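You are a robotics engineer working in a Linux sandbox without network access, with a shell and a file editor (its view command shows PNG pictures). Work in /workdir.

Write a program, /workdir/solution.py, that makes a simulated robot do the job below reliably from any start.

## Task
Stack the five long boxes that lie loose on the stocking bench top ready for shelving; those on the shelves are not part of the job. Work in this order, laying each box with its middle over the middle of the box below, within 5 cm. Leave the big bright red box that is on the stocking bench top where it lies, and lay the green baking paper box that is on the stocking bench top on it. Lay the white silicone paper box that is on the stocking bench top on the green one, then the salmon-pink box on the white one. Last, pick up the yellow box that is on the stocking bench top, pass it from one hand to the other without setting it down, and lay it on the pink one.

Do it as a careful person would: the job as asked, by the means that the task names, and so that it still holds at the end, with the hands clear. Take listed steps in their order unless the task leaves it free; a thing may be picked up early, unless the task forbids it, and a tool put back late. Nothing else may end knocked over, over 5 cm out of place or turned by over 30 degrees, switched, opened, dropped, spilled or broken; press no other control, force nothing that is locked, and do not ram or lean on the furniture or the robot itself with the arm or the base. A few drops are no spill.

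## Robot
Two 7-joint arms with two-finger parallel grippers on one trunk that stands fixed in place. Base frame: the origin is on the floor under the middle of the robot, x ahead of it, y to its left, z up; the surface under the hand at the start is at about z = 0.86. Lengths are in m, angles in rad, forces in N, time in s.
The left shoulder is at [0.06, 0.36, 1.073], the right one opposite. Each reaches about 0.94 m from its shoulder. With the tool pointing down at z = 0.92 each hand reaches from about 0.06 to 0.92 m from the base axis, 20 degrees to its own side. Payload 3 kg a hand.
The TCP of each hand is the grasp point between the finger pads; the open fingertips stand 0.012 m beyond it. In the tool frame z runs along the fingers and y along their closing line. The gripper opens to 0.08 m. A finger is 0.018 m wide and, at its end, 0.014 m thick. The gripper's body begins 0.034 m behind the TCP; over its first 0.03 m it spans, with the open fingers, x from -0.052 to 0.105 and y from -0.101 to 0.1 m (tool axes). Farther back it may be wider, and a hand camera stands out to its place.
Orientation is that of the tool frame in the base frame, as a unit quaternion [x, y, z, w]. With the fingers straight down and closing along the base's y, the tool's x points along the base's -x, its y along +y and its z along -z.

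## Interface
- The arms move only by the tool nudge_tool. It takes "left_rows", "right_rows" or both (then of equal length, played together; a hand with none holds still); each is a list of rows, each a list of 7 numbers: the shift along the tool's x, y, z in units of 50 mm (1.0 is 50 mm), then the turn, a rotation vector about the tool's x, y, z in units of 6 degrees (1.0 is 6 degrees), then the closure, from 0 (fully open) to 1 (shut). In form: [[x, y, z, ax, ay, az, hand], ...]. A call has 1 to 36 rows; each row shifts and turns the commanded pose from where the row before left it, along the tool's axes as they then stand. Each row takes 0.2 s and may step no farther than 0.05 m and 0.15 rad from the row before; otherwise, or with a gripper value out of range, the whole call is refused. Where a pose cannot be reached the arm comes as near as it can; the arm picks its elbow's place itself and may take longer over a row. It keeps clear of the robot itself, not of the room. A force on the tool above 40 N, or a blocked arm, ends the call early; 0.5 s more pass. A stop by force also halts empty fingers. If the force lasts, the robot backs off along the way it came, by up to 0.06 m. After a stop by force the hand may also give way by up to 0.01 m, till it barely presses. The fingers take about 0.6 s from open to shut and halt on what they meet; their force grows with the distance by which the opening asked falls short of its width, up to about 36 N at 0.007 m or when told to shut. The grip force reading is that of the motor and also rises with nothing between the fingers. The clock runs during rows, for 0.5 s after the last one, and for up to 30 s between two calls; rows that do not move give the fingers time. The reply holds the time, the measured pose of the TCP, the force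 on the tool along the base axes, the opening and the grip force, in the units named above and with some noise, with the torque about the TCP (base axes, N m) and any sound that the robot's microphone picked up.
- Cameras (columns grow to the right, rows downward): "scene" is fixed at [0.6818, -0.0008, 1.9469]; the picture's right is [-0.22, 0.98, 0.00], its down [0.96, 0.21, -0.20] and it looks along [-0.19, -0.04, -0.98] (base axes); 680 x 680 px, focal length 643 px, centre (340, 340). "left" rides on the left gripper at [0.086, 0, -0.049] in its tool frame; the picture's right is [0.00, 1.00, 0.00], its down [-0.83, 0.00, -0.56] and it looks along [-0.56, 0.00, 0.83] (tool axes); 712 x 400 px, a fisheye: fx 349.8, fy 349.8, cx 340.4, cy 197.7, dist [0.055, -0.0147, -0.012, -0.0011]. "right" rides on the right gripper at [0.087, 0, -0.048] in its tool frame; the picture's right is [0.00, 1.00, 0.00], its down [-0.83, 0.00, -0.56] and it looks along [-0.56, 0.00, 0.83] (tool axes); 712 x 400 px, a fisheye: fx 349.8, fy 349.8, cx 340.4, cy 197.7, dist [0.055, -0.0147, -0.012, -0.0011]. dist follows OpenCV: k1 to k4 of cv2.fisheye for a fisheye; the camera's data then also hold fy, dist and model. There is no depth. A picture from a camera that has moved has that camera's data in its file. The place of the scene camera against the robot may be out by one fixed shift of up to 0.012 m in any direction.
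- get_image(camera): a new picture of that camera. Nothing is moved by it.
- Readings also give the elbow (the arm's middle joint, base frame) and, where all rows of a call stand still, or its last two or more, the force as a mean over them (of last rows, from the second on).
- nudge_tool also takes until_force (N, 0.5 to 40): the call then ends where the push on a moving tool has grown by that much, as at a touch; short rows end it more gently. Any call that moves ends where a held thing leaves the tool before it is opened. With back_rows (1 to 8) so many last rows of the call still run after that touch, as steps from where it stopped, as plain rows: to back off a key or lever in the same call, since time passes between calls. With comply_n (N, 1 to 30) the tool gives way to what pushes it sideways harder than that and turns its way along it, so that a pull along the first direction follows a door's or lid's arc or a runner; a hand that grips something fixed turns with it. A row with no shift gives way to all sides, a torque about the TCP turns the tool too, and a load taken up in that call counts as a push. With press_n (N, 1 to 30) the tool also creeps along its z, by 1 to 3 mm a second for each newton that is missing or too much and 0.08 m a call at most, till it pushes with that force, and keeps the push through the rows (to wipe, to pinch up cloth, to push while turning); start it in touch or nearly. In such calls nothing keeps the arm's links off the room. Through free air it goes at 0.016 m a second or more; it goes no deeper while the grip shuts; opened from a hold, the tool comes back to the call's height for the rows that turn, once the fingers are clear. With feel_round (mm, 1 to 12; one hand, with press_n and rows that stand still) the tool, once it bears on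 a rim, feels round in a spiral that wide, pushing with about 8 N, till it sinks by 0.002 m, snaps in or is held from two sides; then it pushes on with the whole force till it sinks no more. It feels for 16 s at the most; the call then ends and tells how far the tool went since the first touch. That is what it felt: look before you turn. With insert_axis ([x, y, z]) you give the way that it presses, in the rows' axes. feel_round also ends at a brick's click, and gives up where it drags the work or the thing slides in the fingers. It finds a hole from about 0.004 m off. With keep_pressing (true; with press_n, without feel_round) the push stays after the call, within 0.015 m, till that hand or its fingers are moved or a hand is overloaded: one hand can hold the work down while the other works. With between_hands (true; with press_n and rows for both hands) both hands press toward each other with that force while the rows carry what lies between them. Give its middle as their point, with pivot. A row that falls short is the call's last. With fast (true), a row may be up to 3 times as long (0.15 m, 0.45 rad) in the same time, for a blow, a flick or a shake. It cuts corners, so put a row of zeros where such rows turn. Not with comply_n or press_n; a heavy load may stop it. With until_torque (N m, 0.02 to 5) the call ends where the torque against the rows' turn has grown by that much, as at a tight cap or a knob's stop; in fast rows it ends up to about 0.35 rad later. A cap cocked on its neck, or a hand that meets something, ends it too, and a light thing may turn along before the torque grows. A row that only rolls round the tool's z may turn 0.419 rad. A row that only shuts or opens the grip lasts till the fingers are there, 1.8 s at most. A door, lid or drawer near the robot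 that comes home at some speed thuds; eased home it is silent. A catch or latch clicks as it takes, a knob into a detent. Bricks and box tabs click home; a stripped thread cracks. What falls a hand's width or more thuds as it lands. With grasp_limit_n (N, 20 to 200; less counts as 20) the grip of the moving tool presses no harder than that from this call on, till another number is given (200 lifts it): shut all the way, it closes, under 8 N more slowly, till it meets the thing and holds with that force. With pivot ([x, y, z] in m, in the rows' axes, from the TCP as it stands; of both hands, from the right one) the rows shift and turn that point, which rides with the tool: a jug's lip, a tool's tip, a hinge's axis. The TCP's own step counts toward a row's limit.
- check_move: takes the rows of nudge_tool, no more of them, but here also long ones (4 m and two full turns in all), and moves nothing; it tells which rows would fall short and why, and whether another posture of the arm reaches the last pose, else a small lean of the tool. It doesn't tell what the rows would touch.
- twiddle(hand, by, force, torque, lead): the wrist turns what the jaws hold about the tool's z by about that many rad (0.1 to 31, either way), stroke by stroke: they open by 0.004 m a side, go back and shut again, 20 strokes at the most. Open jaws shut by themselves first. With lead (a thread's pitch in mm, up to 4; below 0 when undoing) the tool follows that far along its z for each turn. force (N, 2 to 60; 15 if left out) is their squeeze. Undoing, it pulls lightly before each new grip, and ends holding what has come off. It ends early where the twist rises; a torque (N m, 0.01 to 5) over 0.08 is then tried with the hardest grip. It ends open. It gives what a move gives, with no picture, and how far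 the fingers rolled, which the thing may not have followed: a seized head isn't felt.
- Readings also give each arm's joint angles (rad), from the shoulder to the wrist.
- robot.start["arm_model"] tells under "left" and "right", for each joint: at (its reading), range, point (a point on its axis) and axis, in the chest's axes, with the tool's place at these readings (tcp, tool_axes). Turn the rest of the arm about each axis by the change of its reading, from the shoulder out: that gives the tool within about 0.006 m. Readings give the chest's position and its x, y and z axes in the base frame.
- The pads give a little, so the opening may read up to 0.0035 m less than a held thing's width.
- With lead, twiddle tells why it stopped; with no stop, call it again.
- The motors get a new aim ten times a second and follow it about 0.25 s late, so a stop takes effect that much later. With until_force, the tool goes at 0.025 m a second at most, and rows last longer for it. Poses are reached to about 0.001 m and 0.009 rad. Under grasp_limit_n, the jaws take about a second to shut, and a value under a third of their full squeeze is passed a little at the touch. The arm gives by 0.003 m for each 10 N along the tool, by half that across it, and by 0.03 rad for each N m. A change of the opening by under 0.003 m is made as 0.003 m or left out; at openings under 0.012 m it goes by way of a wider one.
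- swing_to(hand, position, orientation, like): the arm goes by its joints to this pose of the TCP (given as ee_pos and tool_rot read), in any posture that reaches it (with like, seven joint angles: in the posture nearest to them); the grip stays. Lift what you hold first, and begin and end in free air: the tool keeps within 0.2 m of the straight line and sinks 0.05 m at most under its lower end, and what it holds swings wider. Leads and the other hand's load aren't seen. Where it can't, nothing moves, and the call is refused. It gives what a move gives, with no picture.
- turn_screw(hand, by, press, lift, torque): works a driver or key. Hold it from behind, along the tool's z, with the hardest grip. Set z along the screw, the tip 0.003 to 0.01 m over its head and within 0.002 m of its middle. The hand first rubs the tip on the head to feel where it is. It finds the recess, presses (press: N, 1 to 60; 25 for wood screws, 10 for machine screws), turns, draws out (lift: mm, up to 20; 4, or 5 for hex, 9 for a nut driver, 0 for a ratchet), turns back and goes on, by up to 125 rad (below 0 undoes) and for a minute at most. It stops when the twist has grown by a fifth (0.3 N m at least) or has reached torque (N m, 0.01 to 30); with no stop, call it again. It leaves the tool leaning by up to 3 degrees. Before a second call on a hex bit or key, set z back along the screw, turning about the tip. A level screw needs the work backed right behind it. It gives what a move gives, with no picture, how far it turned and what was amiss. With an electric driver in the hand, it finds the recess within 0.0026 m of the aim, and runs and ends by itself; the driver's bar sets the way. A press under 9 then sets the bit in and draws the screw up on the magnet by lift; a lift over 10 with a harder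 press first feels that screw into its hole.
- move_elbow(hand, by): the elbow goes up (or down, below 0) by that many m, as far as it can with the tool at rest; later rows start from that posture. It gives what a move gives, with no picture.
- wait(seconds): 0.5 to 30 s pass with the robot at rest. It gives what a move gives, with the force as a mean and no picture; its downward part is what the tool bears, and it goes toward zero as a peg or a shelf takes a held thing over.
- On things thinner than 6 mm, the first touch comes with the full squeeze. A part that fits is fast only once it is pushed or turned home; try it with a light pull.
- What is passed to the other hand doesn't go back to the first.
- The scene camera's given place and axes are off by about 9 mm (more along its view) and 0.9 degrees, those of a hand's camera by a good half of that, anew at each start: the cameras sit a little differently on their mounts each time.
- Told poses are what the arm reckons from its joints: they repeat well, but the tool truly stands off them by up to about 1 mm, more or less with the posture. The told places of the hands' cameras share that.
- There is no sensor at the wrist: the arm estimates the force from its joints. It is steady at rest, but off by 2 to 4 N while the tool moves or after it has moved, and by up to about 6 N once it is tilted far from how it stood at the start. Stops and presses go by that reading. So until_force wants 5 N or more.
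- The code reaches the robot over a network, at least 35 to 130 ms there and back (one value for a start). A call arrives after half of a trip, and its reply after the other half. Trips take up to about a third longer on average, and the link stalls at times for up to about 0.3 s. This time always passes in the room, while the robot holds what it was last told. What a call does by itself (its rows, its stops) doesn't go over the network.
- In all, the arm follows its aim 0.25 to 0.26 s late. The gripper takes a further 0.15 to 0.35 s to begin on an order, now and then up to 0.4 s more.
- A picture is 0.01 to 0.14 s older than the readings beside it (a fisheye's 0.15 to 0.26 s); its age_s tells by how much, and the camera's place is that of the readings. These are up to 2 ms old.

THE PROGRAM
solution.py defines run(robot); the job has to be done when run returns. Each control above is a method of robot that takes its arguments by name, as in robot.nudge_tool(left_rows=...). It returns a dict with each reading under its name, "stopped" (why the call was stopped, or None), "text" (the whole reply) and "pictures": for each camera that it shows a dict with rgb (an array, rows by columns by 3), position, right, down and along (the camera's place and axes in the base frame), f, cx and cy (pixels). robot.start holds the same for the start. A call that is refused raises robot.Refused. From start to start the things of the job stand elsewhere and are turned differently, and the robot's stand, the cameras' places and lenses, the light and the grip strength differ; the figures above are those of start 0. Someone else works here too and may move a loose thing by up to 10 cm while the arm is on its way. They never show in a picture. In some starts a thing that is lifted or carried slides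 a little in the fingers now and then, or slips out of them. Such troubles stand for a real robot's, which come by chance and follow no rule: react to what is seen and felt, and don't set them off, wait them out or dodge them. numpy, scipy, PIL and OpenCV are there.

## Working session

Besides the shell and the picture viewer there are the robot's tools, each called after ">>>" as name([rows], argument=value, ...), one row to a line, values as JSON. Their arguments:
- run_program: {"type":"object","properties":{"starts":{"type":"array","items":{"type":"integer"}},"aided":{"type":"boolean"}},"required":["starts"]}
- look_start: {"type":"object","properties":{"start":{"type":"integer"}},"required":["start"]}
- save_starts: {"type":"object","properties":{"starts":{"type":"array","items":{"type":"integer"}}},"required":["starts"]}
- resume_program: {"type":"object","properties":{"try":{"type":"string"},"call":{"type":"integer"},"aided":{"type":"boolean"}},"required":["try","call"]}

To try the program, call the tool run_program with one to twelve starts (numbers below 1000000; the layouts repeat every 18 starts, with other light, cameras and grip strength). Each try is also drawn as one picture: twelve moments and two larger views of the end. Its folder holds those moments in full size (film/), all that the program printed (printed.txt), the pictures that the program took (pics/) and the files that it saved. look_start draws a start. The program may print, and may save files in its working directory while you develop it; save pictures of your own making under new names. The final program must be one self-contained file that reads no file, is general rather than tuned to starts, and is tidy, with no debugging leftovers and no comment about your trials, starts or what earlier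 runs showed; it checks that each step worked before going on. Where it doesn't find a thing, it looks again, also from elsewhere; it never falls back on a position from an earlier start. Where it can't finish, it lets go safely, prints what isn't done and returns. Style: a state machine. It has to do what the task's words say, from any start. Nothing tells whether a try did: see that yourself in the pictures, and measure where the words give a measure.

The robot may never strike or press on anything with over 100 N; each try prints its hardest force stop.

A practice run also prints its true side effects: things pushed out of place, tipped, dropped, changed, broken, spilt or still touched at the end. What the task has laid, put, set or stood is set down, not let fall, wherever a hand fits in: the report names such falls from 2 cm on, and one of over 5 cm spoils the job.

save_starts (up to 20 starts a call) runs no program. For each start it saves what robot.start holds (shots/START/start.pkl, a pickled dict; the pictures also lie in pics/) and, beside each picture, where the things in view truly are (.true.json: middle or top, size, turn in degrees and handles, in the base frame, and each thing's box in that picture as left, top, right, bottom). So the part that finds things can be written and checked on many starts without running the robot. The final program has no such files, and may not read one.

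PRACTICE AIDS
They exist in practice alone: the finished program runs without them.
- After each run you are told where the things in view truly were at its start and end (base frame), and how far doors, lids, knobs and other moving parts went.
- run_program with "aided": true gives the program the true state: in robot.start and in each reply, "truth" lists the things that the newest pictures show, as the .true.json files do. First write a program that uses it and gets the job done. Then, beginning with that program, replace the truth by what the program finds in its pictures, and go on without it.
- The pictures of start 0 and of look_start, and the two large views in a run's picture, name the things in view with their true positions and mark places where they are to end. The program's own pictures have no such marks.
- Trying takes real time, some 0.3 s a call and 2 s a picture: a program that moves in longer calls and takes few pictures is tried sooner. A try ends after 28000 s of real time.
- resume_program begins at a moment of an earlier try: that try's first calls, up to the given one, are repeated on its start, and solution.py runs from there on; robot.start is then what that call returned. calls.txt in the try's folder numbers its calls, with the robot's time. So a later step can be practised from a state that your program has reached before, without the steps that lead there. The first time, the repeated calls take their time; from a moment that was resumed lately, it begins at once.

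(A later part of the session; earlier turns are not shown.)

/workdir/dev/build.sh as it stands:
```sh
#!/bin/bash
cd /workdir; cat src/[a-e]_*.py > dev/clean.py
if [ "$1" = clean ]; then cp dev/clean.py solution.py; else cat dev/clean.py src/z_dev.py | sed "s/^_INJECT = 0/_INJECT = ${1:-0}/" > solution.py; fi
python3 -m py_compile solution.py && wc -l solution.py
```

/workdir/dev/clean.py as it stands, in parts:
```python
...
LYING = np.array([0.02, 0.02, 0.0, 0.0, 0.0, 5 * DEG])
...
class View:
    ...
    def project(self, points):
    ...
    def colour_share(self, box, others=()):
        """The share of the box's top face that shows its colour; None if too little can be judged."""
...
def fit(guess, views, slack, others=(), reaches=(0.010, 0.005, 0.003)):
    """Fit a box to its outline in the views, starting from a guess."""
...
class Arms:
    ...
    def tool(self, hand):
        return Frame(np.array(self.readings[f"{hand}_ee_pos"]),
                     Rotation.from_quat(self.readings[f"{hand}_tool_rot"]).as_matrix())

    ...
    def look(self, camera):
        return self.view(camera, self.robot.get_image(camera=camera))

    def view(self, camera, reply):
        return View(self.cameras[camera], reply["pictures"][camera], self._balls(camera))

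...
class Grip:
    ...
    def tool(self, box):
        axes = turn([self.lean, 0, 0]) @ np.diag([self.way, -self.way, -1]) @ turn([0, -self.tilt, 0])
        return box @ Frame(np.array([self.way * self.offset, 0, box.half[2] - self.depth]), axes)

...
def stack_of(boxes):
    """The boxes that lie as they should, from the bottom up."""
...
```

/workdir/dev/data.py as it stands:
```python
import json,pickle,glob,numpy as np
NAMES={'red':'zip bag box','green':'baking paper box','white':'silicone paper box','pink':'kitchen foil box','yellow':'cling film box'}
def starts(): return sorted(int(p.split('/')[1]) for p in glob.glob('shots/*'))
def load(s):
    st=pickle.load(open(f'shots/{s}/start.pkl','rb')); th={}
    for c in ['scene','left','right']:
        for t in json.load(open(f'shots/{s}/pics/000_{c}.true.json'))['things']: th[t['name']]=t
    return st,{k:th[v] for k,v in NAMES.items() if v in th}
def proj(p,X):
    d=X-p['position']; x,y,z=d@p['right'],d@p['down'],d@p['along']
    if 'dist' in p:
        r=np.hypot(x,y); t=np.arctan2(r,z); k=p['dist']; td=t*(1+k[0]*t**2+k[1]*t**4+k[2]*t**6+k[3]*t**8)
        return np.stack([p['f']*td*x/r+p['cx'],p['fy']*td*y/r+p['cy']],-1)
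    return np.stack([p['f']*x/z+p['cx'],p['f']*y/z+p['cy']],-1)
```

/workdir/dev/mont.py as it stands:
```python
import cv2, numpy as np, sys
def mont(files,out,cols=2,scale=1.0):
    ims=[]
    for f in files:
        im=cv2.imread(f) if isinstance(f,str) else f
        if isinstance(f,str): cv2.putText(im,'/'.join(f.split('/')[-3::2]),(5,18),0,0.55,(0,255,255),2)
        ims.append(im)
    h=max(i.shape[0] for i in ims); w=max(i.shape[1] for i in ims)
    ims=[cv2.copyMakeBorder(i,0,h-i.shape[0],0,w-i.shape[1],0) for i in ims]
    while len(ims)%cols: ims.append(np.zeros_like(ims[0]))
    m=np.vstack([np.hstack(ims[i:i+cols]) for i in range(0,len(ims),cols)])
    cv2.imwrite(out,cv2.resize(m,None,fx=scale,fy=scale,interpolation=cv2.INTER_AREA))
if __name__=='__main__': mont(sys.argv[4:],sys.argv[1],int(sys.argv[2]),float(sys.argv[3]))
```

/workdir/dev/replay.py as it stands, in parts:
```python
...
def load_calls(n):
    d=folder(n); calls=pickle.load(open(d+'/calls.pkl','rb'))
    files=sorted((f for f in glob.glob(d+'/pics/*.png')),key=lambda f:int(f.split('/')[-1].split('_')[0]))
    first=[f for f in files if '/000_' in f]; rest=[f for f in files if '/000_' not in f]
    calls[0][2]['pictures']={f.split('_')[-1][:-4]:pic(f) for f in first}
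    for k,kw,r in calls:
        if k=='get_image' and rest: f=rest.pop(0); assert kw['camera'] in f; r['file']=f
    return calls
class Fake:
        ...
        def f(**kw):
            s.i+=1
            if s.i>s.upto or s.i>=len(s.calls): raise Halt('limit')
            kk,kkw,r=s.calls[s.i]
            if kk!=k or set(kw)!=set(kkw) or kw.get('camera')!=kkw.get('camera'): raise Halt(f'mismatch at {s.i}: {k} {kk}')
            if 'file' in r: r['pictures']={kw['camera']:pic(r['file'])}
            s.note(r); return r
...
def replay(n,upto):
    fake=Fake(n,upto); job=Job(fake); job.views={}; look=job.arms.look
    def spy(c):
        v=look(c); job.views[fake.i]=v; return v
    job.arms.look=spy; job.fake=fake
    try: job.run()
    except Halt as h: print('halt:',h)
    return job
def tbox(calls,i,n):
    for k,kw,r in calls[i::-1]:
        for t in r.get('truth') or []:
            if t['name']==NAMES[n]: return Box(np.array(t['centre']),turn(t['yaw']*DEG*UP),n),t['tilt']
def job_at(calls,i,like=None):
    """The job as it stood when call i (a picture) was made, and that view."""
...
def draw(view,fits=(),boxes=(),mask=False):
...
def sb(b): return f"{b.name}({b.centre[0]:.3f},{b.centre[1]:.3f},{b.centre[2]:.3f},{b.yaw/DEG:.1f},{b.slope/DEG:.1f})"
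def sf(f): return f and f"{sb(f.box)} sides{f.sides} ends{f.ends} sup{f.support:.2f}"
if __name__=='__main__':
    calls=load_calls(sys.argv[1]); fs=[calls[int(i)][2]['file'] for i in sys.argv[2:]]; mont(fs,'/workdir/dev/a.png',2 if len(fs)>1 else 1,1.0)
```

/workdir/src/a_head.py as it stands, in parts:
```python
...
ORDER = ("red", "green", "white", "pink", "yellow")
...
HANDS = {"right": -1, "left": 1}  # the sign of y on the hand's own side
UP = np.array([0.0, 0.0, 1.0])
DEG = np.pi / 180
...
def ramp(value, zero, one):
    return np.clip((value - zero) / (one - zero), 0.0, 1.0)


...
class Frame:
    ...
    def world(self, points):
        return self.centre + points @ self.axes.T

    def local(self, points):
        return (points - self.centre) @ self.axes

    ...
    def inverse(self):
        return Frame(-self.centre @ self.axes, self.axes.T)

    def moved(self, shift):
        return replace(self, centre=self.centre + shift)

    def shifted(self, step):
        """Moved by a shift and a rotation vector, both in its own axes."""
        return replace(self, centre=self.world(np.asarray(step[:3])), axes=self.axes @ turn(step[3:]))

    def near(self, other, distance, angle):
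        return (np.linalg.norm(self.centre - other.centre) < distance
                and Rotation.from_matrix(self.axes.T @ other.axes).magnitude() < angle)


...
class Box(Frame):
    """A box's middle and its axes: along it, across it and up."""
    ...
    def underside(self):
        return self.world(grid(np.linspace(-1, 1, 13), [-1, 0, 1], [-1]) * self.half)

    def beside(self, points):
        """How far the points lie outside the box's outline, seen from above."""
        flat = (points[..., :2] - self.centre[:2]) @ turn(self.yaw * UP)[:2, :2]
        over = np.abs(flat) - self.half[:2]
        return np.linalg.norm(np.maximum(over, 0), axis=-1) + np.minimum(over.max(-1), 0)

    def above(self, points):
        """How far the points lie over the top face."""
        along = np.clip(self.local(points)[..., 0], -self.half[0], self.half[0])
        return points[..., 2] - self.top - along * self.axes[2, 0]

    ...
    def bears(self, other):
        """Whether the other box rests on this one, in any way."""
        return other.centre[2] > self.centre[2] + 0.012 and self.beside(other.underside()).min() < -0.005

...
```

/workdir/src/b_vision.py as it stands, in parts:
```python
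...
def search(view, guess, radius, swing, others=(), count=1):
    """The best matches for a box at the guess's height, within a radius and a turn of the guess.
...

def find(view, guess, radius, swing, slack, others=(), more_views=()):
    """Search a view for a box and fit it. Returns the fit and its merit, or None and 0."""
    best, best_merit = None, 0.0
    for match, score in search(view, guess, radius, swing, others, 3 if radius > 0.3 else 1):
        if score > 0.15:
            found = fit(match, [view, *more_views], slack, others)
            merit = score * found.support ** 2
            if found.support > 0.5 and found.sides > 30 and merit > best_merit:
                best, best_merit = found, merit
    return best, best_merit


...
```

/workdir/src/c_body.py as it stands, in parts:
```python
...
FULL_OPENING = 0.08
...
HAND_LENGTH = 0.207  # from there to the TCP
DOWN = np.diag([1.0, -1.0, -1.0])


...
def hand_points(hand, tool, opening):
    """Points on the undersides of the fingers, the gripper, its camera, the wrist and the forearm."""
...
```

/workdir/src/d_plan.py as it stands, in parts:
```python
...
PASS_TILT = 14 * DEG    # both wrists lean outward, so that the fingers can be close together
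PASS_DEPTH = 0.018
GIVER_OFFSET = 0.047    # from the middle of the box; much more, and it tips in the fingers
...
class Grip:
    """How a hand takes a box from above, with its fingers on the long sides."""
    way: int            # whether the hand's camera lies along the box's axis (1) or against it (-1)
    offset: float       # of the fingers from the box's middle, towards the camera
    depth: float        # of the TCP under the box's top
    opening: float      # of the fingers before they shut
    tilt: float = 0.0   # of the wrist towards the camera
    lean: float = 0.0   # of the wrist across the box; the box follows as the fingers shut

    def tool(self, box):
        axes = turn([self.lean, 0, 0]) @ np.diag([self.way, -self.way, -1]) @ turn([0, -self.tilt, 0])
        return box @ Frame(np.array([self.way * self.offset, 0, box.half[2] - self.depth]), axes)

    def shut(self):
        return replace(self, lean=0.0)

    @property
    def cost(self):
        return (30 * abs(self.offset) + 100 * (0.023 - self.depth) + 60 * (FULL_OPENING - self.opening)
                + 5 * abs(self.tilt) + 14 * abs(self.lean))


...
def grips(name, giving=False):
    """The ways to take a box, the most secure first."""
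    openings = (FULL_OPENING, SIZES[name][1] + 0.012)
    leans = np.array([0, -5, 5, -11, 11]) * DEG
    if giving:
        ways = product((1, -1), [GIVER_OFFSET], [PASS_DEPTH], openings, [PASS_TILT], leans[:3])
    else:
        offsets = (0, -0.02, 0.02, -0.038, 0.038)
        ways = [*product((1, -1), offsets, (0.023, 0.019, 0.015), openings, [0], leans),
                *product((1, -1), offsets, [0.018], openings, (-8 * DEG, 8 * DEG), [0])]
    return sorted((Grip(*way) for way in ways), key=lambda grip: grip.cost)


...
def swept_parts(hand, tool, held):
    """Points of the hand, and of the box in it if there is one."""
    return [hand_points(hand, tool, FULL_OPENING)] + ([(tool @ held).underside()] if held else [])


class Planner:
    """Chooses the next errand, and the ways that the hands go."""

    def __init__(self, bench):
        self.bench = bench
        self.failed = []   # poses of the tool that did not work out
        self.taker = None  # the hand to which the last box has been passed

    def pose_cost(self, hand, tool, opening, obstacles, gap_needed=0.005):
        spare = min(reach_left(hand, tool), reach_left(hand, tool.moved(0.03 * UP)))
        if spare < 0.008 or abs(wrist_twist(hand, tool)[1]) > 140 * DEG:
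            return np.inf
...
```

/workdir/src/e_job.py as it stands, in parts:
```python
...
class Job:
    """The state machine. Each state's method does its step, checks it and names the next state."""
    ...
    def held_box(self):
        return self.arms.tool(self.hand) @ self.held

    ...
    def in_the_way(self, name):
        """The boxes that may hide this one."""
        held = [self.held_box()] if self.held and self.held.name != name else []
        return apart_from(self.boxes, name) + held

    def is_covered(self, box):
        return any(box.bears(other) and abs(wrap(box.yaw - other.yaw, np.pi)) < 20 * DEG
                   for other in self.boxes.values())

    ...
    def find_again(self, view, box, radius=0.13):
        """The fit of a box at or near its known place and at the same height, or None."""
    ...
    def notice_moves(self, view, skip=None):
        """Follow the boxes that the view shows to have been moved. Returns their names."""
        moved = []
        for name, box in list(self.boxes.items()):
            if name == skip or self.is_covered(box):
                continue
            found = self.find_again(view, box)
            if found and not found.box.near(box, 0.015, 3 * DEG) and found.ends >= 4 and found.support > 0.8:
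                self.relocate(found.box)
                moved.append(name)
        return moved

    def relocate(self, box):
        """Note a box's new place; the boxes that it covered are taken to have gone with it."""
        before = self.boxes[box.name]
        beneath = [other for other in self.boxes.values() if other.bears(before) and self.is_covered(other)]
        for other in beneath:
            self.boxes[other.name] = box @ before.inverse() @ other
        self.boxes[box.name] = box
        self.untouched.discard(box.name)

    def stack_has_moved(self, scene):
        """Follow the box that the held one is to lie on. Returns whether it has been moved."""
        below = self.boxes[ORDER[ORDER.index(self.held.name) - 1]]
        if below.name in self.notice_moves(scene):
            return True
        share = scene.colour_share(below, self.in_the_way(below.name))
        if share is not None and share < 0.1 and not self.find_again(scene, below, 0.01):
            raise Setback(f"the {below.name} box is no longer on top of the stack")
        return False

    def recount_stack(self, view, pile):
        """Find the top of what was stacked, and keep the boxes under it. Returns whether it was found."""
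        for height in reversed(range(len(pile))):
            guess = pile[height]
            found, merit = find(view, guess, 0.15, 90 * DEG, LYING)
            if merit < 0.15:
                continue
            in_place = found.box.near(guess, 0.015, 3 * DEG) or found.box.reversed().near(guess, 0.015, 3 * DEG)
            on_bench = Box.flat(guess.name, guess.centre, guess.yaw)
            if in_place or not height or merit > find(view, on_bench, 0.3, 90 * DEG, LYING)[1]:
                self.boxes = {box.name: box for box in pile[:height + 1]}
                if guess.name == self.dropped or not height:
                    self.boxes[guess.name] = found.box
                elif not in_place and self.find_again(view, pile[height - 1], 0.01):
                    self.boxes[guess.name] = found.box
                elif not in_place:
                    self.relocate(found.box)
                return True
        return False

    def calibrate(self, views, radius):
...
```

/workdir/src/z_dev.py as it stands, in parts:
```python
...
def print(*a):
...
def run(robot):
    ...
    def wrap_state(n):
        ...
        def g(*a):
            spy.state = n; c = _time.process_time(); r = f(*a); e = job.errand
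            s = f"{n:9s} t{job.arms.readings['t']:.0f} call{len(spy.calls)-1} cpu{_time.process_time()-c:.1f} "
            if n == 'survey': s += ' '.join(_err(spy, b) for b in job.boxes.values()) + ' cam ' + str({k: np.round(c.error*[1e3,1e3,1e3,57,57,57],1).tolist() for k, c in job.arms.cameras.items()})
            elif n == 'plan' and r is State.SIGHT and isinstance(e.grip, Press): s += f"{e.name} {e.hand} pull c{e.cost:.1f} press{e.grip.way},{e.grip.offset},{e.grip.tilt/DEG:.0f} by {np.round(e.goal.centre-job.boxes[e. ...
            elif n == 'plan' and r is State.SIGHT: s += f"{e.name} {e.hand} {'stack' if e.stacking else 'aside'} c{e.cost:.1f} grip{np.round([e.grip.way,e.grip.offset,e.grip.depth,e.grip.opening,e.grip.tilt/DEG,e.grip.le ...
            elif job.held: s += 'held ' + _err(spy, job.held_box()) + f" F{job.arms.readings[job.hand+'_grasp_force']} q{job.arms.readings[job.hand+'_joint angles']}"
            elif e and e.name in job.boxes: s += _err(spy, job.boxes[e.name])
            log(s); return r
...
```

```bash
cd /workdir; sed -n '/^pass_over/,$p' runs/027_start36/log.txt | cut -c1-200; echo; grep -n "grasp\|^aim" runs/027_start32/log.txt | cut -c1-120
```

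```text
pass_over t212 call127 cpu0.2 held y(0.529,-0.002,0.949,90,1.0)e[-3,-0,-5,-0.3,t0] F18.2 q[-0.267, 0.244, 0.843, 2.224, 0.028, 0.628, -1.037]
aim       t215 call130 cpu0.2 held y(0.515,-0.218,1.150,79,0.2)e[-1,-0,-4,-0.4,t1] F18.1 q[-0.55, -0.45, 0.602, 2.239, 0.483, 1.267, -1.506]
   stop call 134 stopped in row 11 (right hand): the force on the tool changed by as much as was asked; the at [0.6639, -0.2888, 1.11] F [-0.3, 0.4, 2.8]
lay       t225 call136 cpu0.2 held y(0.673,-0.251,1.149,79,0.2)e[-1,-1,-6,-0.5,t0] F18.2 q[-0.569, 0.136, 0.667, 1.738, 0.129, 1.234, -1.319]
aim       t233 call142 cpu0.4 held y(0.516,-0.220,1.149,79,0.0)e[-2,-1,-6,-0.3,t0] F19.0 q[-0.545, -0.442, 0.595, 2.238, 0.48, 1.264, -1.508]
   stop call 146 stopped in row 11 (right hand): the force on the tool changed by as much as was asked; the at [0.6662, -0.286, 1.1098] F [-1.1, 0.3, 0.1]
lay       t243 call148 cpu0.2 held y(0.673,-0.250,1.149,79,0.2)e[-2,0,-6,0.2,t0] F18.2 q[-0.562, 0.143, 0.667, 1.73, 0.124, 1.241, -1.323]
aim       t251 call154 cpu0.4 held y(0.516,-0.220,1.149,79,0.1)e[-2,-0,-6,-0.1,t0] F18.2 q[-0.541, -0.442, 0.592, 2.239, 0.475, 1.264, -1.508]
   stop call 158 stopped in row 11 (right hand): the force on the tool changed by as much as was asked; the at [0.6664, -0.2857, 1.1095] F [-1.4, 1.1, 0.0]
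lay       t261 call160 cpu0.2 held y(0.673,-0.250,1.150,79,0.3)e[-3,-0,-7,-0.1,t0] F18.6 q[-0.555, 0.141, 0.658, 1.728, 0.127, 1.241, -1.318]
aim       t269 call166 cpu0.4 held y(0.515,-0.221,1.150,79,0.3)e[-3,0,-6,0.2,t0] F18.1 q[-0.527, -0.436, 0.581, 2.236, 0.466, 1.265, -1.508]
   stop call 170 stopped in row 12 (right hand): the force on the tool changed by as much as was asked; the at [0.6664, -0.2866, 1.1077] F [0.0, 0.1, -1.1]
lay       t279 call172 cpu0.2 held y(0.673,-0.250,1.149,79,0.2)e[-2,-1,-8,-0.3,t0] F18.0 q[-0.548, 0.141, 0.653, 1.728, 0.126, 1.239, -1.314]
aim       t287 call178 cpu0.4 held y(0.515,-0.219,1.149,79,0.2)e[-3,0,-8,-0.0,t0] F18.5 q[-0.525, -0.436, 0.583, 2.236, 0.468, 1.264, -1.501]
   stop call 182 stopped in row 12 (right hand): the force on the tool changed by as much as was asked; the at [0.6666, -0.2852, 1.1075] F [-0.9, 0.3, -0.2]
lay       t297 call184 cpu0.2 held y(0.673,-0.250,1.149,79,0.2)e[-3,-0,-9,-0.1,t0] F18.7 q[-0.538, 0.141, 0.642, 1.728, 0.127, 1.241, -1.319]
aim       t305 call190 cpu0.4 held y(0.515,-0.220,1.149,79,0.2)e[-3,-0,-9,-0.0,t0] F18.6 q[-0.529, -0.436, 0.585, 2.236, 0.468, 1.264, -1.503]
   stop call 194 stopped in row 12 (right hand): the force on the tool changed by as much as was asked; the at [0.6666, -0.2862, 1.1071] F [-1.5, -0.5, -0.8]
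lay       t315 call196 cpu0.2 held y(0.673,-0.250,1.149,79,0.3)e[-3,-0,-9,0.1,t0] F18.3 q[-0.513, 0.138, 0.614, 1.728, 0.133, 1.241, -1.323]
aim       t323 call202 cpu0.3 held y(0.516,-0.220,1.149,79,0.1)e[-3,0,-8,-0.4,t0] F18.1 q[-0.503, -0.431, 0.564, 2.239, 0.461, 1.253, -1.491]
   stop call 206 stopped in row 12 (right hand): the force on the tool changed by as much as was asked; the at [0.6655, -0.2851, 1.1075] F [-0.8, 0.8, -0.2]
lay       t334 call209 cpu0.1 y(0.674,-0.250,1.110,79,0.0)e[-3,-1,1,-0.0,t0]
verify    t336 call211 cpu0.0 y(0.673,-0.250,1.110,78,0.0)e[-3,-0,1,-0.5,t0]
plan      t336 call211 cpu0.0 y(0.673,-0.250,1.110,78,0.0)e[-3,-0,1,-0.5,t0]
survey    t340 call213 cpu0.4 r(0.677,-0.234,0.891,79,0.0)e[18,-4,0,0.8,t0] g(0.679,-0.233,0.951,79,0.0)e[18,-3,0,-0.2,t0] w(0.679,-0.233,1.005,79,0.0)e[19,-4,1,0.6,t0] p(0.678,-0.233,1.058,-101,0.0)e
plan      t340 call213 cpu0.0 y(0.677,-0.233,1.110,79,0.0)e[15,-1,1,-0.4,t0]
!! The five boxes are stacked.

4:grasp     t26 call14 cpu1.5 held g(0.536,-0.254,0.920,-89,0.0)e[-1,-0,1,-0.3,t0] F16.3 q[0.415, 0.051, -0.194, 2.428, 
5:aim       t29 call17 cpu1.3 held g(0.545,-0.287,0.992,-99,0.2)e[-0,-1,1,-0.5,t0] F16.2 q[0.374, -0.075, -0.22, 2.36, -
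11:grasp     t57 call35 cpu1.3 held w(0.863,-0.359,0.915,-84,5.0)e[-3,2,25,-0.2,t0] F15.9 q[0.105, 1.004, -0.201, 0.941,
12:aim       t61 call38 cpu1.3 held w(0.827,-0.325,1.045,-98,0.2)e[-2,1,24,0.9,t5] F15.3 q[0.161, 0.836, -0.229, 0.883, 
20:grasp     t96 call59 cpu1.1 held p(0.809,0.133,0.920,90,0.3)e[3,-0,2,0.0,t0] F17.0 q[0.592, 1.04, -0.569, 0.937, 0.50
26:grasp     t130 call77 cpu1.1 held p(0.563,0.000,0.918,90,0.6)e[2,1,1,0.0,t0] F16.6 q[0.497, 0.389, 0.129, 1.941, -0.0
27:aim       t135 call80 cpu1.1 held p(0.548,-0.286,1.099,82,0.6)e[1,0,1,0.6,t0] F16.9 q[0.19, -0.182, -0.038, 2.185, 0.
33:grasp     t168 call99 cpu0.2 held y(0.688,0.197,0.913,88,0.2)e[3,-1,-1,0.5,t1] F16.2 q[2.332, -0.812, -2.054, 1.855, 
40:grasp     t192 call113 cpu0.2 held y(0.636,0.136,0.914,-90,0.0)e[-2,0,-0,-0.1,t0] F18.7 q[2.356, -0.693, -2.03, 2.035
48:grasp     t240 call140 cpu1.1 held y(0.576,-0.169,0.916,82,0.3)e[1,1,1,-0.2,t0] F18.7 q[0.176, 0.225, 0.178, 2.213, -
61:grasp     t283 call163 cpu1.0 held y(0.554,-0.266,0.916,76,0.3)e[-1,1,1,0.2,t0] F16.1 q[0.024, 0.117, 0.162, 2.381, -
68:grasp     t307 call177 cpu1.0 held y(0.559,-0.266,0.916,75,0.2)e[-1,1,0,0.5,t0] F19.3 q[0.051, 0.12, 0.136, 2.363, -0
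69:aim       t311 call180 cpu0.9 held y(0.549,-0.286,1.150,81,0.1)e[-2,1,1,0.5,t0] F19.0 q[0.045, -0.206, 0.099, 2.093, 
```

```bash
cd /workdir; cat > /tmp/a.py <<'E'
exec(open('/workdir/dev/replay.py').read().split("if __name__")[0])
calls=load_calls('27:36'); ims=[]
for i in (135,138,140,147,207,213):
    if calls[i][0]!='get_image': print(i,calls[i][0]); continue
    job,v=job_at(calls,i)
    print(i,calls[i][1],calls[i][2]['state']['at'],[sb(b) for b in job.boxes.values() if b.name in('pink','red')],'true',sb(tbox(calls,i,'pink')[0]),sb(tbox(calls,i,'yellow')[0]))
    if calls[i][1]['camera']!='scene': continue
    n='pink' if job.held else 'yellow'
    b=job.boxes[n]; o=job.in_the_way(n)
    f0=fit(b,[v],LYING,o); f=job.find_again(v,b); print('   ',sf(f0),'->',sf(f), f and v.colour_share(f.box,o))
    im=draw(v,[f or f0]); c=np.int32(v.project(b.centre)); ims.append(cv2.resize(im[max(0,c[1]-70):c[1]+70,max(0,c[0]-160):max(0,c[0]-160)+320],None,fx=2.2,fy=2.2,interpolation=cv2.INTER_CUBIC))
    im=draw(v); ims.append(cv2.resize(im[max(0,c[1]-70):c[1]+70,max(0,c[0]-160):max(0,c[0]-160)+320],None,fx=2.2,fy=2.2,interpolation=cv2.INTER_CUBIC))
cv2.imwrite('dev/a.png',np.vstack([np.hstack(ims[i:i+2]) for i in range(0,len(ims),2)]))
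E
python3 /tmp/a.py
```

```text
Traceback (most recent call last):
  File "/tmp/a.py", line 6, in <module>
    print(i,calls[i][1],calls[i][2]['state']['at'],[sb(b) for b in job.boxes.values() if b.name in('pink','red')],'true',sb(tbox(calls,i,'pink')[0]),sb(tbox(calls,i,'yellow')[0]))
                        ~~~~~~~~~~~^^^^^^^^^
KeyError: 'state'
```

View /workdir/dev/a.png

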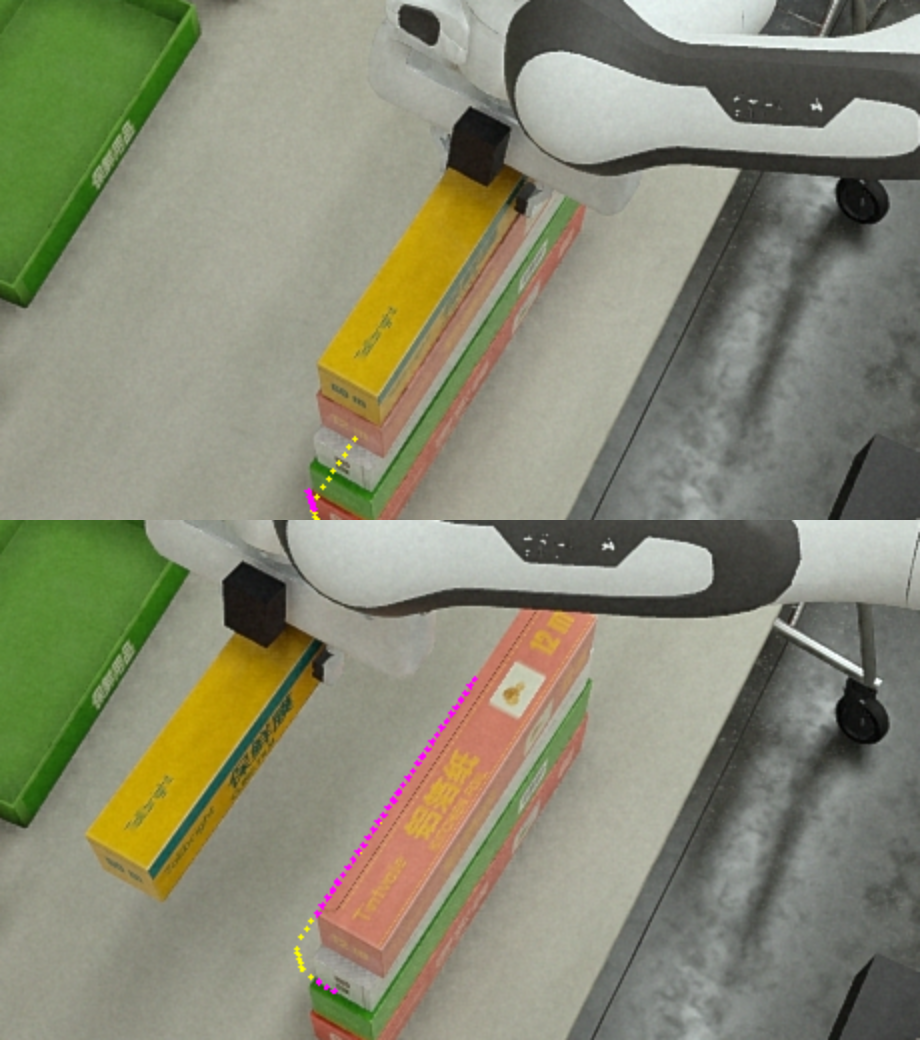

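```bash
cd /workdir; cat > /tmp/a.py <<'E'
exec(open('/workdir/dev/replay.py').read().split("if __name__")[0])
fake=Fake('27:36',213); job=Job(fake); look=job.arms.look; ims=[]
def spy(c):
    v=look(c); i=fake.i
    if c=='scene' and i in (128,135,137,139,141,207,213):
        n='pink' if job.held else 'yellow'
        b=job.boxes[n]; o=job.in_the_way(n)
        f0=fit(b,[v],LYING,o); f=job.find_again(v,b); print(i,sb(b),'true',sb(tbox(fake.calls,i,n)[0]),'\n   ',sf(f0),'->',sf(f), f and v.colour_share(f.box,o))
        if i in (135,137,213):
          c=np.int32(v.project(b.centre))
          for im in (draw(v,[f or f0]),draw(v)): ims.append(cv2.resize(im[max(0,c[1]-70):c[1]+70,max(0,c[0]-160):max(0,c[0]-160)+320],None,fx=2.2,fy=2.2,interpolation=cv2.INTER_CUBIC))
    return v
job.arms.look=spy
try: job.run()
except Halt as h: print(h)
cv2.imwrite('dev/a.png',np.vstack([np.hstack(ims[i:i+2]) for i in range(0,len(ims),2)]))
E
python3 /tmp/a.py
```

```text
135 pink(0.672,-0.252,1.058,-101.2,0.0) true pink(0.672,-0.250,1.057,-101.0,0.0) 
    pink(0.666,-0.248,1.058,-104.2,0.0) sides24 ends7 sup0.83 -> pink(0.644,-0.184,1.058,-101.5,0.0) sides43 ends14 sup0.93 0.37898856
141 pink(0.673,-0.250,1.058,-101.1,0.0) true pink(0.672,-0.250,1.057,-101.0,0.0) 
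    pink(0.673,-0.250,1.058,-101.1,0.0) sides52 ends7 sup1.00 -> pink(0.673,-0.250,1.058,-101.1,0.0) sides52 ends7 sup1.00 0.9851813
207 pink(0.674,-0.250,1.058,-101.0,0.0) true pink(0.673,-0.250,1.057,-101.0,0.0) 
    pink(0.666,-0.241,1.058,-101.5,0.0) sides35 ends6 sup0.94 -> pink(0.666,-0.241,1.058,-101.5,0.0) sides35 ends6 sup0.94 None
213 yellow(0.673,-0.250,1.110,78.5,0.0) true yellow(0.673,-0.247,1.109,79.0,0.0) 
    yellow(0.674,-0.247,1.110,78.6,0.0) sides38 ends7 sup1.00 -> yellow(0.674,-0.247,1.110,78.6,0.0) sides38 ends7 sup1.00 1.0
The five boxes are stacked.
```

View /workdir/dev/a.png

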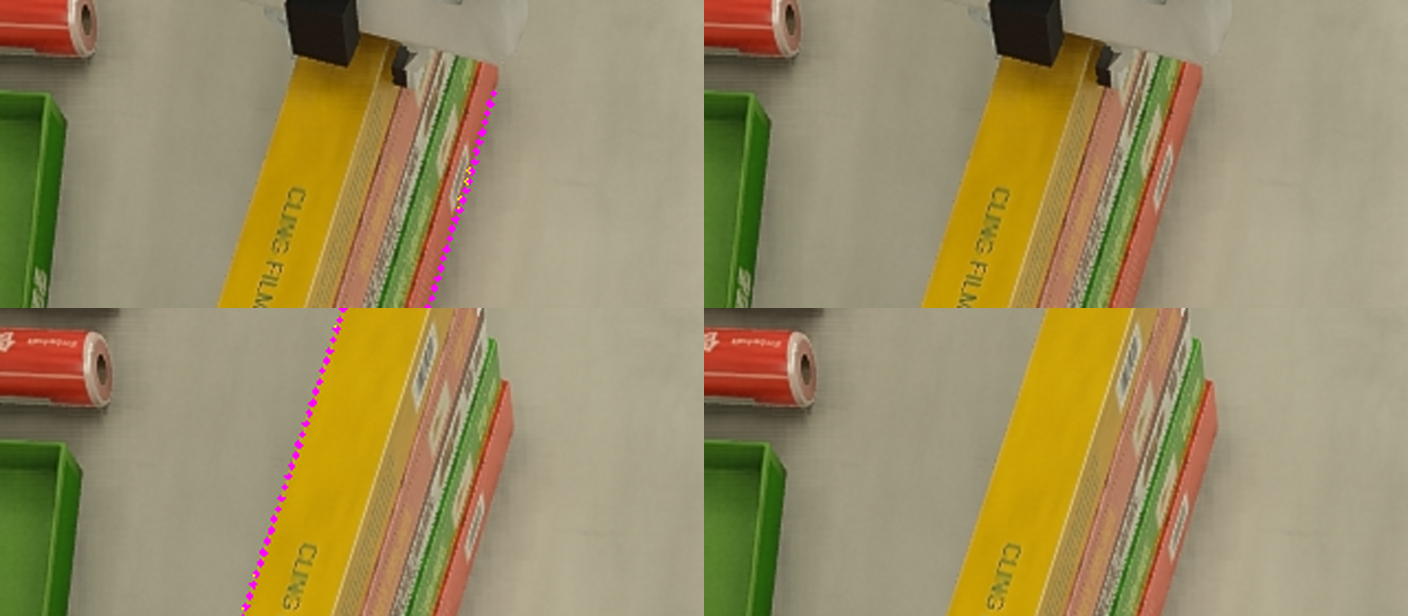

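```bash
cd /workdir; cat dev/t_moved.py; cat dev/data.py; ls runs/*/calls.pkl | sed 's/_start.*//' | uniq -c
```

```text
import pickle,glob,sys,numpy as np
n=0
for d in sorted((d for r in sys.argv[1:] for d in glob.glob(f'runs/{int(r):03d}_*')),key=lambda d:(d[5:8],int(d.split('start')[1]))):
    try: calls=pickle.load(open(d+'/calls.pkl','rb'))
    except Exception: continue
    last={}; near=set(); n+=1; out=[]; R=calls[0][2]
    for i,(k,kw,r) in enumerate(calls):
        if 't' in r: R=r
        T=r.get('truth') or []; names=[t['name'] for t in T]
        for t in T:
            nm=t['name']
            if names.count(nm)>1 or 'roll' in nm or 'centre' not in t: continue
            c=np.array(t['centre'])
            if nm in last and nm not in near and np.linalg.norm(c-last[nm])>0.006: out.append((i,nm,last[nm].tolist(),c.tolist()))
            last[nm]=c
        for nm,c in last.items():
            if 'box' in nm and any(np.linalg.norm(np.subtract(R[h+'_ee_pos'],c))<0.07 for h in('left','right')): near.add(nm)
    if out: print(d[5:],out[:4])
print(n,'tries')
import json,pickle,glob,numpy as np
NAMES={'red':'zip bag box','green':'baking paper box','white':'silicone paper box','pink':'kitchen foil box','yellow':'cling film box'}
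def starts(): return sorted(int(p.split('/')[1]) for p in glob.glob('shots/*'))
def load(s):
    st=pickle.load(open(f'shots/{s}/start.pkl','rb')); th={}
    for c in ['scene','left','right']:
        for t in json.load(open(f'shots/{s}/pics/000_{c}.true.json'))['things']: th[t['name']]=t
    return st,{k:th[v] for k,v in NAMES.items() if v in th}
def proj(p,X):
    d=X-p['position']; x,y,z=d@p['right'],d@p['down'],d@p['along']
    if 'dist' in p:
        r=np.hypot(x,y); t=np.arctan2(r,z); k=p['dist']; td=t*(1+k[0]*t**2+k[1]*t**4+k[2]*t**6+k[3]*t**8)
        return np.stack([p['f']*td*x/r+p['cx'],p['fy']*td*y/r+p['cy']],-1)
    return np.stack([p['f']*x/z+p['cx'],p['f']*y/z+p['cy']],-1)
      1 runs/008
      1 runs/009
      1 runs/010
      6 runs/011
     12 runs/012
      6 runs/014
      6 runs/015
     12 runs/027
```

```bash
cd /workdir; cat > dev/t_notice.py <<'E'
"""Scene pictures of aided tries with the true boxes as the belief: false and missed moves."""
exec(open('/workdir/dev/replay.py').read().split("if __name__")[0])
import collections,io,contextlib
def cases(runs):
  for d in sorted(d for r in runs for d in glob.glob(f'/workdir/runs/{int(r):03d}_*')):
    n=d.split('/')[-1].replace('_start',':'); calls=load_calls(n)
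    with contextlib.redirect_stdout(io.StringIO()): first=replay(n,5)
    if not first.planner: print('no survey',n); continue
    for i,(k,kw,r) in enumerate(calls):
        if k!='get_image' or kw['camera']!='scene' or 'file' not in r: continue
        job,v=job_at(calls,i,first); job.boxes={}; job.held=None; ok=True
        for name in ORDER:
            t=tbox(calls,i,name)
            if not t: ok=False; break
            b,tilt=t; hs=[h for h in HANDS if job.arms.readings[h+'_grasp_force']>6 and np.linalg.norm(job.arms.tool(h).centre-b.centre)<0.09]
            if hs: job.hand=hs[0]; job.held=job.arms.tool(hs[0]).inverse()@b
            elif 3<tilt%90<87: ok=False
            else: job.boxes[name]=b
        if ok and (job.held or max(job.arms.readings[h+'_grasp_force'] for h in HANDS)<6): yield f'{n}@{i}',job,v
if __name__=='__main__':
  rng=np.random.default_rng(0); C=collections.Counter(); shares=collections.defaultdict(list)
  for tag,job,v in cases(sys.argv[1:]):
    true=dict(job.boxes); C['views']+=1
    for n,b in true.items():
        if not job.is_covered(b):
            s=v.colour_share(b,job.in_the_way(n))
            if s is not None: shares[n].append(s)
    m=job.notice_moves(v)
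    if m: print('FALSE',tag,[(sb(true[x]),sb(job.boxes[x])) for x in m]); C['false']+=1
    st=stack_of(true); names=[b.name for b in st]
    loose=[n for n in true if n not in names]
    for kind,group in (('stack%d'%min(2,len(st)),names),('loose',[rng.choice(loose)] if loose else [])):
        if not group: continue
        a=rng.uniform(0,6.28); d=rng.uniform(0.025,0.1)*np.array([np.cos(a),np.sin(a),0]); ref=true[group[0]]
        mv=ref.shifted([0,0,0,0,0,rng.normal()*0.1]).moved(d)@ref.inverse()
        job.boxes={n:(Box((mv@b).centre,(mv@b).axes,n) if n in group else b) for n,b in true.items()}
        if any(job.boxes[g].beside(o.underside()).min()<0 for g in group[:1] for n,o in true.items() if n not in group): continue
        sh=v.colour_share(true[group[-1]],[b for n,b in true.items() if n!=group[-1]]+([job.held_box()] if job.held else []))
        vis='seen' if sh is not None else 'hidden'
        m=job.notice_moves(v); err=max(np.linalg.norm(job.boxes[n].centre-true[n].centre) for n in true)
        res='missed' if not m else 'right' if err<0.009 else 'wrong'
        C[kind,vis,res]+=1
        if res=='wrong': print('WRONG',tag,kind,m,round(err,3),np.round(d,3),[ (sb(true[x]),sb(job.boxes[x])) for x in m])
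  for k in sorted(C,key=str): print(k,C[k])
  for n,s in shares.items(): print(n,len(s),np.round(np.percentile(s,[0,2,10,50]),2))
E
time python3 dev/t_notice.py 14 15 27 2>&1 | cut -c1-230 | tail -60
```

```text
Traceback (most recent call last):
  File "/workdir/dev/t_notice.py", line 30, in <module>
    st=stack_of(true); names=[b.name for b in st]
  File "<string>", line 883, in stack_of
KeyError: 'red'
real	0m5.211s
user	0m6.221s
sys	0m0.150s
```

```bash
cd /workdir; python3 - <<'E'
s=open('dev/t_notice.py').read()
s=s.replace("np.linalg.norm(job.arms.tool(h).centre-b.centre)<0.09]","np.linalg.norm(job.arms.tool(h).centre-b.centre)<0.09 and abs(job.arms.tool(h).centre[2]-b.centre[2])<0.022 and name!='red']")
open('dev/t_notice.py','w').write(s)
E
time python3 dev/t_notice.py 14 15 27 2>&1 | cut -c1-230 | tail -60
```

```text
FALSE 027:27@205 [('pink(0.551,-0.308,1.057,-94.0,0.0)', 'pink(0.524,-0.242,1.057,-94.3,0.0)')]
FALSE 027:36@135 [('pink(0.672,-0.250,1.057,-101.0,0.0)', 'pink(0.644,-0.184,1.057,-101.5,0.0)')]
FALSE 027:36@147 [('pink(0.672,-0.250,1.057,-101.0,0.0)', 'pink(0.644,-0.185,1.057,-101.5,0.0)')]
FALSE 027:36@159 [('pink(0.672,-0.250,1.057,-101.0,0.0)', 'pink(0.644,-0.184,1.057,-101.5,0.0)')]
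WRONG 027:36@159 stack2 ['pink'] 0.071 [-0.017 -0.021  0.   ] [('pink(0.672,-0.250,1.057,-101.0,0.0)', 'pink(0.644,-0.185,1.057,-101.5,0.0)')]
FALSE 027:36@171 [('pink(0.673,-0.250,1.057,-101.0,0.0)', 'pink(0.644,-0.185,1.057,-101.5,0.0)')]
WRONG 027:36@171 stack2 ['pink'] 0.072 [-0.021 -0.04   0.   ] [('pink(0.673,-0.250,1.057,-101.0,0.0)', 'pink(0.644,-0.184,1.057,-101.5,0.0)')]
FALSE 027:36@183 [('pink(0.673,-0.250,1.057,-101.0,0.0)', 'pink(0.644,-0.185,1.057,-101.5,0.0)')]
WRONG 027:36@183 stack2 ['pink'] 0.072 [-0.013  0.029  0.   ] [('pink(0.673,-0.250,1.057,-101.0,0.0)', 'pink(0.644,-0.185,1.057,-101.5,0.0)')]
FALSE 027:36@195 [('pink(0.673,-0.250,1.057,-101.0,0.0)', 'pink(0.644,-0.185,1.057,-101.5,0.0)')]
FALSE 027:36@207 [('pink(0.673,-0.250,1.057,-101.0,0.0)', 'pink(0.644,-0.185,1.057,-101.5,0.0)')]
WRONG 027:36@207 stack2 ['pink'] 0.072 [-0.002 -0.034  0.   ] [('pink(0.673,-0.250,1.057,-101.0,0.0)', 'pink(0.644,-0.184,1.057,-101.5,0.0)')]
WRONG 027:42@99 stack2 ['pink'] 0.065 [-0.028  0.077  0.   ] [('pink(0.642,-0.288,1.057,-90.0,0.0)', 'pink(0.625,-0.226,1.057,-89.7,0.0)')]
('loose', 'hidden', 'missed') 12
('loose', 'seen', 'missed') 10
('loose', 'seen', 'right') 274
('stack1', 'hidden', 'missed') 25
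('stack1', 'seen', 'missed') 5
('stack1', 'seen', 'right') 64
('stack2', 'hidden', 'missed') 76
('stack2', 'hidden', 'wrong') 5
('stack2', 'seen', 'missed') 35
('stack2', 'seen', 'right') 211
false 8
views 452
red 84 [0.94 0.94 0.96 0.98]
green 93 [0.92 0.93 0.96 0.98]
white 185 [0.47 0.47 0.93 1.  ]
pink 315 [0.69 0.95 0.96 0.99]
yellow 329 [0.9  0.94 0.99 1.  ]
real	4m9.730s
user	4m30.706s
sys	0m1.096s
```

```bash
cd /workdir; python3 - <<'E'
import re
def sub(f,a,b):
    s=open(f).read(); assert s.count(a)==1,(f,a,s.count(a)); open(f,'w').write(s.replace(a,b))
sub('src/b_vision.py','''def find(view, guess, radius, swing, slack, others=(), more_views=()):
    """Search a view for a box and fit it. Returns the fit and its merit, or None and 0."""
    best, best_merit = None, 0.0
    for match, score in search(view, guess, radius, swing, others, 3 if radius > 0.3 else 1):
        if score > 0.15:
            found = fit(match, [view, *more_views], slack, others)
            merit = score * found.support ** 2
''','''def find(view, guess, radius, swing, slack, others=()):
    """Search a view for a box and fit it. Returns the fit and its merit, or None and 0."""
    best, best_merit = None, 0.0
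    for match, score in search(view, guess, radius, swing, others, 3 if radius > 0.3 else 1):
        if score > 0.15:
            found = fit(match, [view], slack, others)
            for along in (-0.016, 0.016) if found.support < 0.9 else ():
                slid = fit(match.shifted([along, 0, 0, 0, 0, 0]), [view], slack, others)
                if slid.support > found.support + 0.05 and slid.ends > found.ends:
                    found = slid
            merit = score * found.support ** 2
''')
sub('src/e_job.py','''            found = self.find_again(view, box)
            if found and not found.box.near(box, 0.015, 3 * DEG) and found.ends >= 4 and found.support > 0.8:
                self.relocate(found.box)
                moved.append(name)
        return moved

    def relocate(self, box):
        """Note a box's new place; the boxes that it covered are taken to have gone with it."""
        before = self.boxes[box.name]
        beneath = [other for other in self.boxes.values() if other.bears(before) and self.is_covered(other)]
        for other in beneath:
            self.boxes[other.name] = box @ before.inverse() @ other
        self.boxes[box.name] = box
        self.untouched.discard(box.name)
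''','''            found = self.find_again(view, box)
            if (found and not found.box.near(box, 0.015, 3 * DEG) and found.ends >= 4 and found.support > 0.8
                    and (view.colour_share(found.box, self.in_the_way(name)) or 0) > 0.6
                    and self.relocate(view, found.box)):
                moved.append(name)
        return moved

    def relocate(self, view, box, alone=False):
        """Note a box's new place, if it can rest there. Returns whether it can.

        The boxes under it have gone with it, unless the view shows the lowest to have stayed.
        """
        before = self.boxes[box.name]
        beneath = sorted((other for other in self.boxes.values() if other.bears(before) and self.is_covered(other)),
                         key=lambda other: other.foot)
        if beneath:
            carried = [box @ before.inverse() @ other for other in beneath]
            around = [other for other in self.in_the_way(box.name) if other not in beneath] + [box]
            stayed, gone = (fit(pile[0], [view], LYING, around + pile[1:]).support for pile in (beneath, carried))
            if not alone and stayed < gone + 0.1:
                self.boxes.update((other.name, other) for other in carried)
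            elif beneath[-1].beside(box.centre) > 0.005:
                return False
        self.boxes[box.name] = box
        self.untouched.discard(box.name)
        return True
''')
sub('src/e_job.py','''                if guess.name == self.dropped or not height:
                    self.boxes[guess.name] = found.box
                elif not in_place and self.find_again(view, pile[height - 1], 0.01):
                    self.boxes[guess.name] = found.box
                elif not in_place:
                    self.relocate(found.box)
                return True
        return False
''','''                fallen = guess.name == self.dropped
                if (in_place and not fallen) or self.relocate(view, found.box, alone=fallen):
                    return True
        return False
''')
E
grep -n "more_views" src/*.py; dev/build.sh; time python3 dev/t_notice.py 14 15 27 2>&1 | cut -c1-230 | tail -60
```

```text
1747 solution.py
('loose', 'hidden', 'missed') 12
('loose', 'seen', 'missed') 12
('loose', 'seen', 'right') 272
('stack1', 'hidden', 'missed') 25
('stack1', 'seen', 'missed') 3
('stack1', 'seen', 'right') 66
('stack2', 'hidden', 'missed') 81
('stack2', 'seen', 'missed') 28
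('stack2', 'seen', 'right') 218
views 452
red 84 [0.94 0.95 0.96 0.98]
green 93 [0.91 0.93 0.96 0.98]
white 185 [0.47 0.47 0.93 1.  ]
pink 315 [0.69 0.95 0.96 0.99]
yellow 329 [0.89 0.98 1.   1.  ]
real	5m40.101s
user	5m49.095s
sys	0m1.516s
```

```bash
cd /workdir; cat > dev/sub.py <<'E'
def sub(f,a,b):
    f='/workdir/src/'+f; s=open(f).read(); assert s.count(a)==1,(f,a,s.count(a)); open(f,'w').write(s.replace(a,b))
E
python3 - <<'E'
exec(open('dev/sub.py').read())
sub('e_job.py','''                fallen = guess.name == self.dropped
                if (in_place and not fallen) or self.relocate(view, found.box, alone=fallen):
''','''                loose = guess.name == self.dropped or not height
                if (in_place and not loose) or self.relocate(view, found.box, alone=loose):
''')
sub('d_plan.py','''    leans = np.array([0, -5, 5, -11, 11]) * DEG
    if giving:
        ways = product((1, -1), [GIVER_OFFSET], [PASS_DEPTH], openings, [PASS_TILT], leans[:3])
    else:
        offsets = (0, -0.02, 0.02, -0.038, 0.038)
        ways = [*product((1, -1), offsets, (0.023, 0.019, 0.015), openings, [0], leans),
                *product((1, -1), offsets, [0.018], openings, (-8 * DEG, 8 * DEG), [0])]
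''','''    if giving:
        ways = product((1, -1), [GIVER_OFFSET], [PASS_DEPTH], openings, [PASS_TILT])
    else:
        offsets, depths = (0, -0.02, 0.02, -0.03, 0.03, -0.038, 0.038), (0.023, 0.019, 0.015)
        ways = [*product((1, -1), offsets, depths, openings),
                *product((1, -1), offsets, [0.018], openings, (-8 * DEG, 8 * DEG)),
                *product((1, -1), offsets[:3], depths, openings, [0], np.array([-5, 5, -11, 11]) * DEG)]
''')
sub('d_plan.py','''    lean: float = 0.0   # of the wrist across the box; the box follows as the fingers shut
''','''    lean: float = 0.0   # of the wrist across the box; the pads then hold by their edges, so only near the middle
''')
sub('d_plan.py','''    """Points of the hand, and of the box in it if there is one."""
    return [hand_points(hand, tool, FULL_OPENING)] + ([(tool @ held).underside()] if held else [])
''','''    """Points of the hand, and of the box in it if there is one.

    A box that is held off its middle may tip till its short end meets the hand's camera.
    """
    parts = [hand_points(hand, tool, FULL_OPENING)]
    if held:
        box = tool @ held
        points = box.underside()
        grip = box.local(tool.centre)[0]
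        room = box.above(tool.world(CAMERA_FOOT))
        overhang = np.maximum(0.0, (grip - box.local(points)[:, 0]) * np.sign(grip))
        points[:, 2] -= ramp(abs(grip), 0.022, 0.03) * np.clip(room / CAMERA_FOOT[0] - 0.1, 0.0, 0.15) * overhang
        parts.append(points)
    return parts
''')
sub('c_body.py','''DOWN = np.diag([1.0, -1.0, -1.0])
''','''CAMERA_FOOT = np.array([0.105, 0.0, -0.04])  # the hand camera's lowest corner, in the tool's axes
DOWN = np.diag([1.0, -1.0, -1.0])
''')
E
dev/build.sh; python3 dev/t_plan.py
```

```text
1760 solution.py
0  wR>(0.82,-0.36,-90)[0.038,0.015,0.080,0,0]c5.9 gRc0.1 wRc1.1 pL>(0.64,0.16,-105)c0.3 pRc0.7 yL@(0.53,0.00)c3.4 2.1s
1  gR[0,0.015,0.080,0,0]c1.2 wRc0.6 pL>(0.70,0.08,-90)[0,0.019,0.080,0,0]c0.6 pR[0.02,0.023,0.080,0,0]c0.8 yL@(0.50,0.08)c4.2 1.1s
2  gR[0,0.019,0.080,0,0]c3.2 wRc1.4 pL[0.02,0.023,0.080,0,0]c1.4 yL@(0.50,0.24)c4.0 0.5s
3  wR>(0.82,-0.42,-90)[0,0.015,0.080,0,0]c3.1 gRc0.3 wRc1.0 pL>(0.50,-0.18,-90)c0.0 pRc0.0 yL@(0.53,0.00)c3.4 2.0s
4  gRc0.4 wR[0.02,0.023,0.080,0,0]c2.8 pRc0.5 yL@(0.50,0.00)c3.3 0.2s
5  gR[-0.02,0.023,0.080,0,0]c1.1 wRc0.6 pRc0.4 yL@(0.44,0.04)c3.7 0.1s
6  gRc0.0 wRc0.8 pR[0,0.023,0.080,0,11]c3.4 yL@(0.47,0.00)c3.3 0.1s
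7  wR>(0.72,-0.38,90)[0.02,0.015,0.080,0,0]c3.8 gRc0.8 wRc0.9 pRc0.2 yL@(0.38,0.00)c4.2 1.0s
8  gLc0.2 wR[0,0.023,0.080,0,-5]c2.8 pLc0.9 yL@(0.53,0.16)c3.6 0.2s
9  gR[0,0.019,0.080,0,0]c1.5 wRc0.4 pR[0.02,0.023,0.080,0,5]c2.9 yL@(0.53,0.16)c3.3 0.2s
10  gL[0,0.015,0.080,0,0]c1.3 wRc0.5 pLc0.0 yR@(0.53,0.32)c3.7 0.2s
11  gRc0.1 wRc0.7 pLc0.0 yR@(0.38,0.00)c3.4 0.1s
12  gR[0,0.015,0.080,0,0]c1.3 wRc1.0 pRc0.0 yL@(0.38,0.00)c3.6 0.2s
13  gR[0,0.015,0.080,0,0]c1.4 wRc0.8 pL[0.03,0.023,0.080,0,0]c1.4 yL@(0.47,0.00)c3.3 0.2s
14  gRc0.1 wR[0,0.023,0.080,0,5]c2.5 pL>(0.56,0.00,-90)c0.7 pRc0.3 yL@(0.59,0.08)c3.3 0.8s
15  wR>(0.56,0.06,90)[0,0.015,0.080,0,5]c4.0 gRc0.1 wR[0,0.019,0.080,0,0]c0.8 pR[0.03,0.023,0.080,0,0]c1.8 yL@(0.50,0.00)c3.3 1.0s
16  gR[0,0.019,0.080,0,0]c1.6 wR[-0.02,0.023,0.080,0,0]c1.4 pLc0.1 yL@(0.44,0.32)c3.6 0.2s
17  gRc0.3 wRc1.8 pL[0.038,0.018,0.080,8,0]c3.0 yL@(0.44,0.16)c3.4 0.3s
```

```bash
cd /workdir; python3 - <<'E'
exec(open('dev/sub.py').read())
sub('d_plan.py','''    A box that is held off its middle may tip till its short end meets the hand's camera.
    """
    parts = [hand_points(hand, tool, FULL_OPENING)]
    if held:
        box = tool @ held
        points = box.underside()
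        grip = box.local(tool.centre)[0]
        room = box.above(tool.world(CAMERA_FOOT))
        overhang = np.maximum(0.0, (grip - box.local(points)[:, 0]) * np.sign(grip))
        points[:, 2] -= ramp(abs(grip), 0.022, 0.03) * np.clip(room / CAMERA_FOOT[0] - 0.1, 0.0, 0.15) * overhang
        parts.append(points)
    return parts
''','''    The long end of a box that is held off its middle may droop, unless the hand's camera is
    tilted down onto the short end.
    """
    parts = [hand_points(hand, tool, FULL_OPENING)]
    if held:
        points = held.underside()
        may_tip = abs(held.centre[0]) > 0.025 and abs(held.axes[2, 0]) < 0.2
        droop = 0.12 * may_tip * np.maximum(0.0, points[:, :1] * np.sign(held.centre[0]))
        parts.append(tool.world(points) - droop * UP)
    return parts
''')
sub('c_body.py','''CAMERA_FOOT = np.array([0.105, 0.0, -0.04])  # the hand camera's lowest corner, in the tool's axes
''','')
E
dev/build.sh
```

```text
1757 solution.py
```

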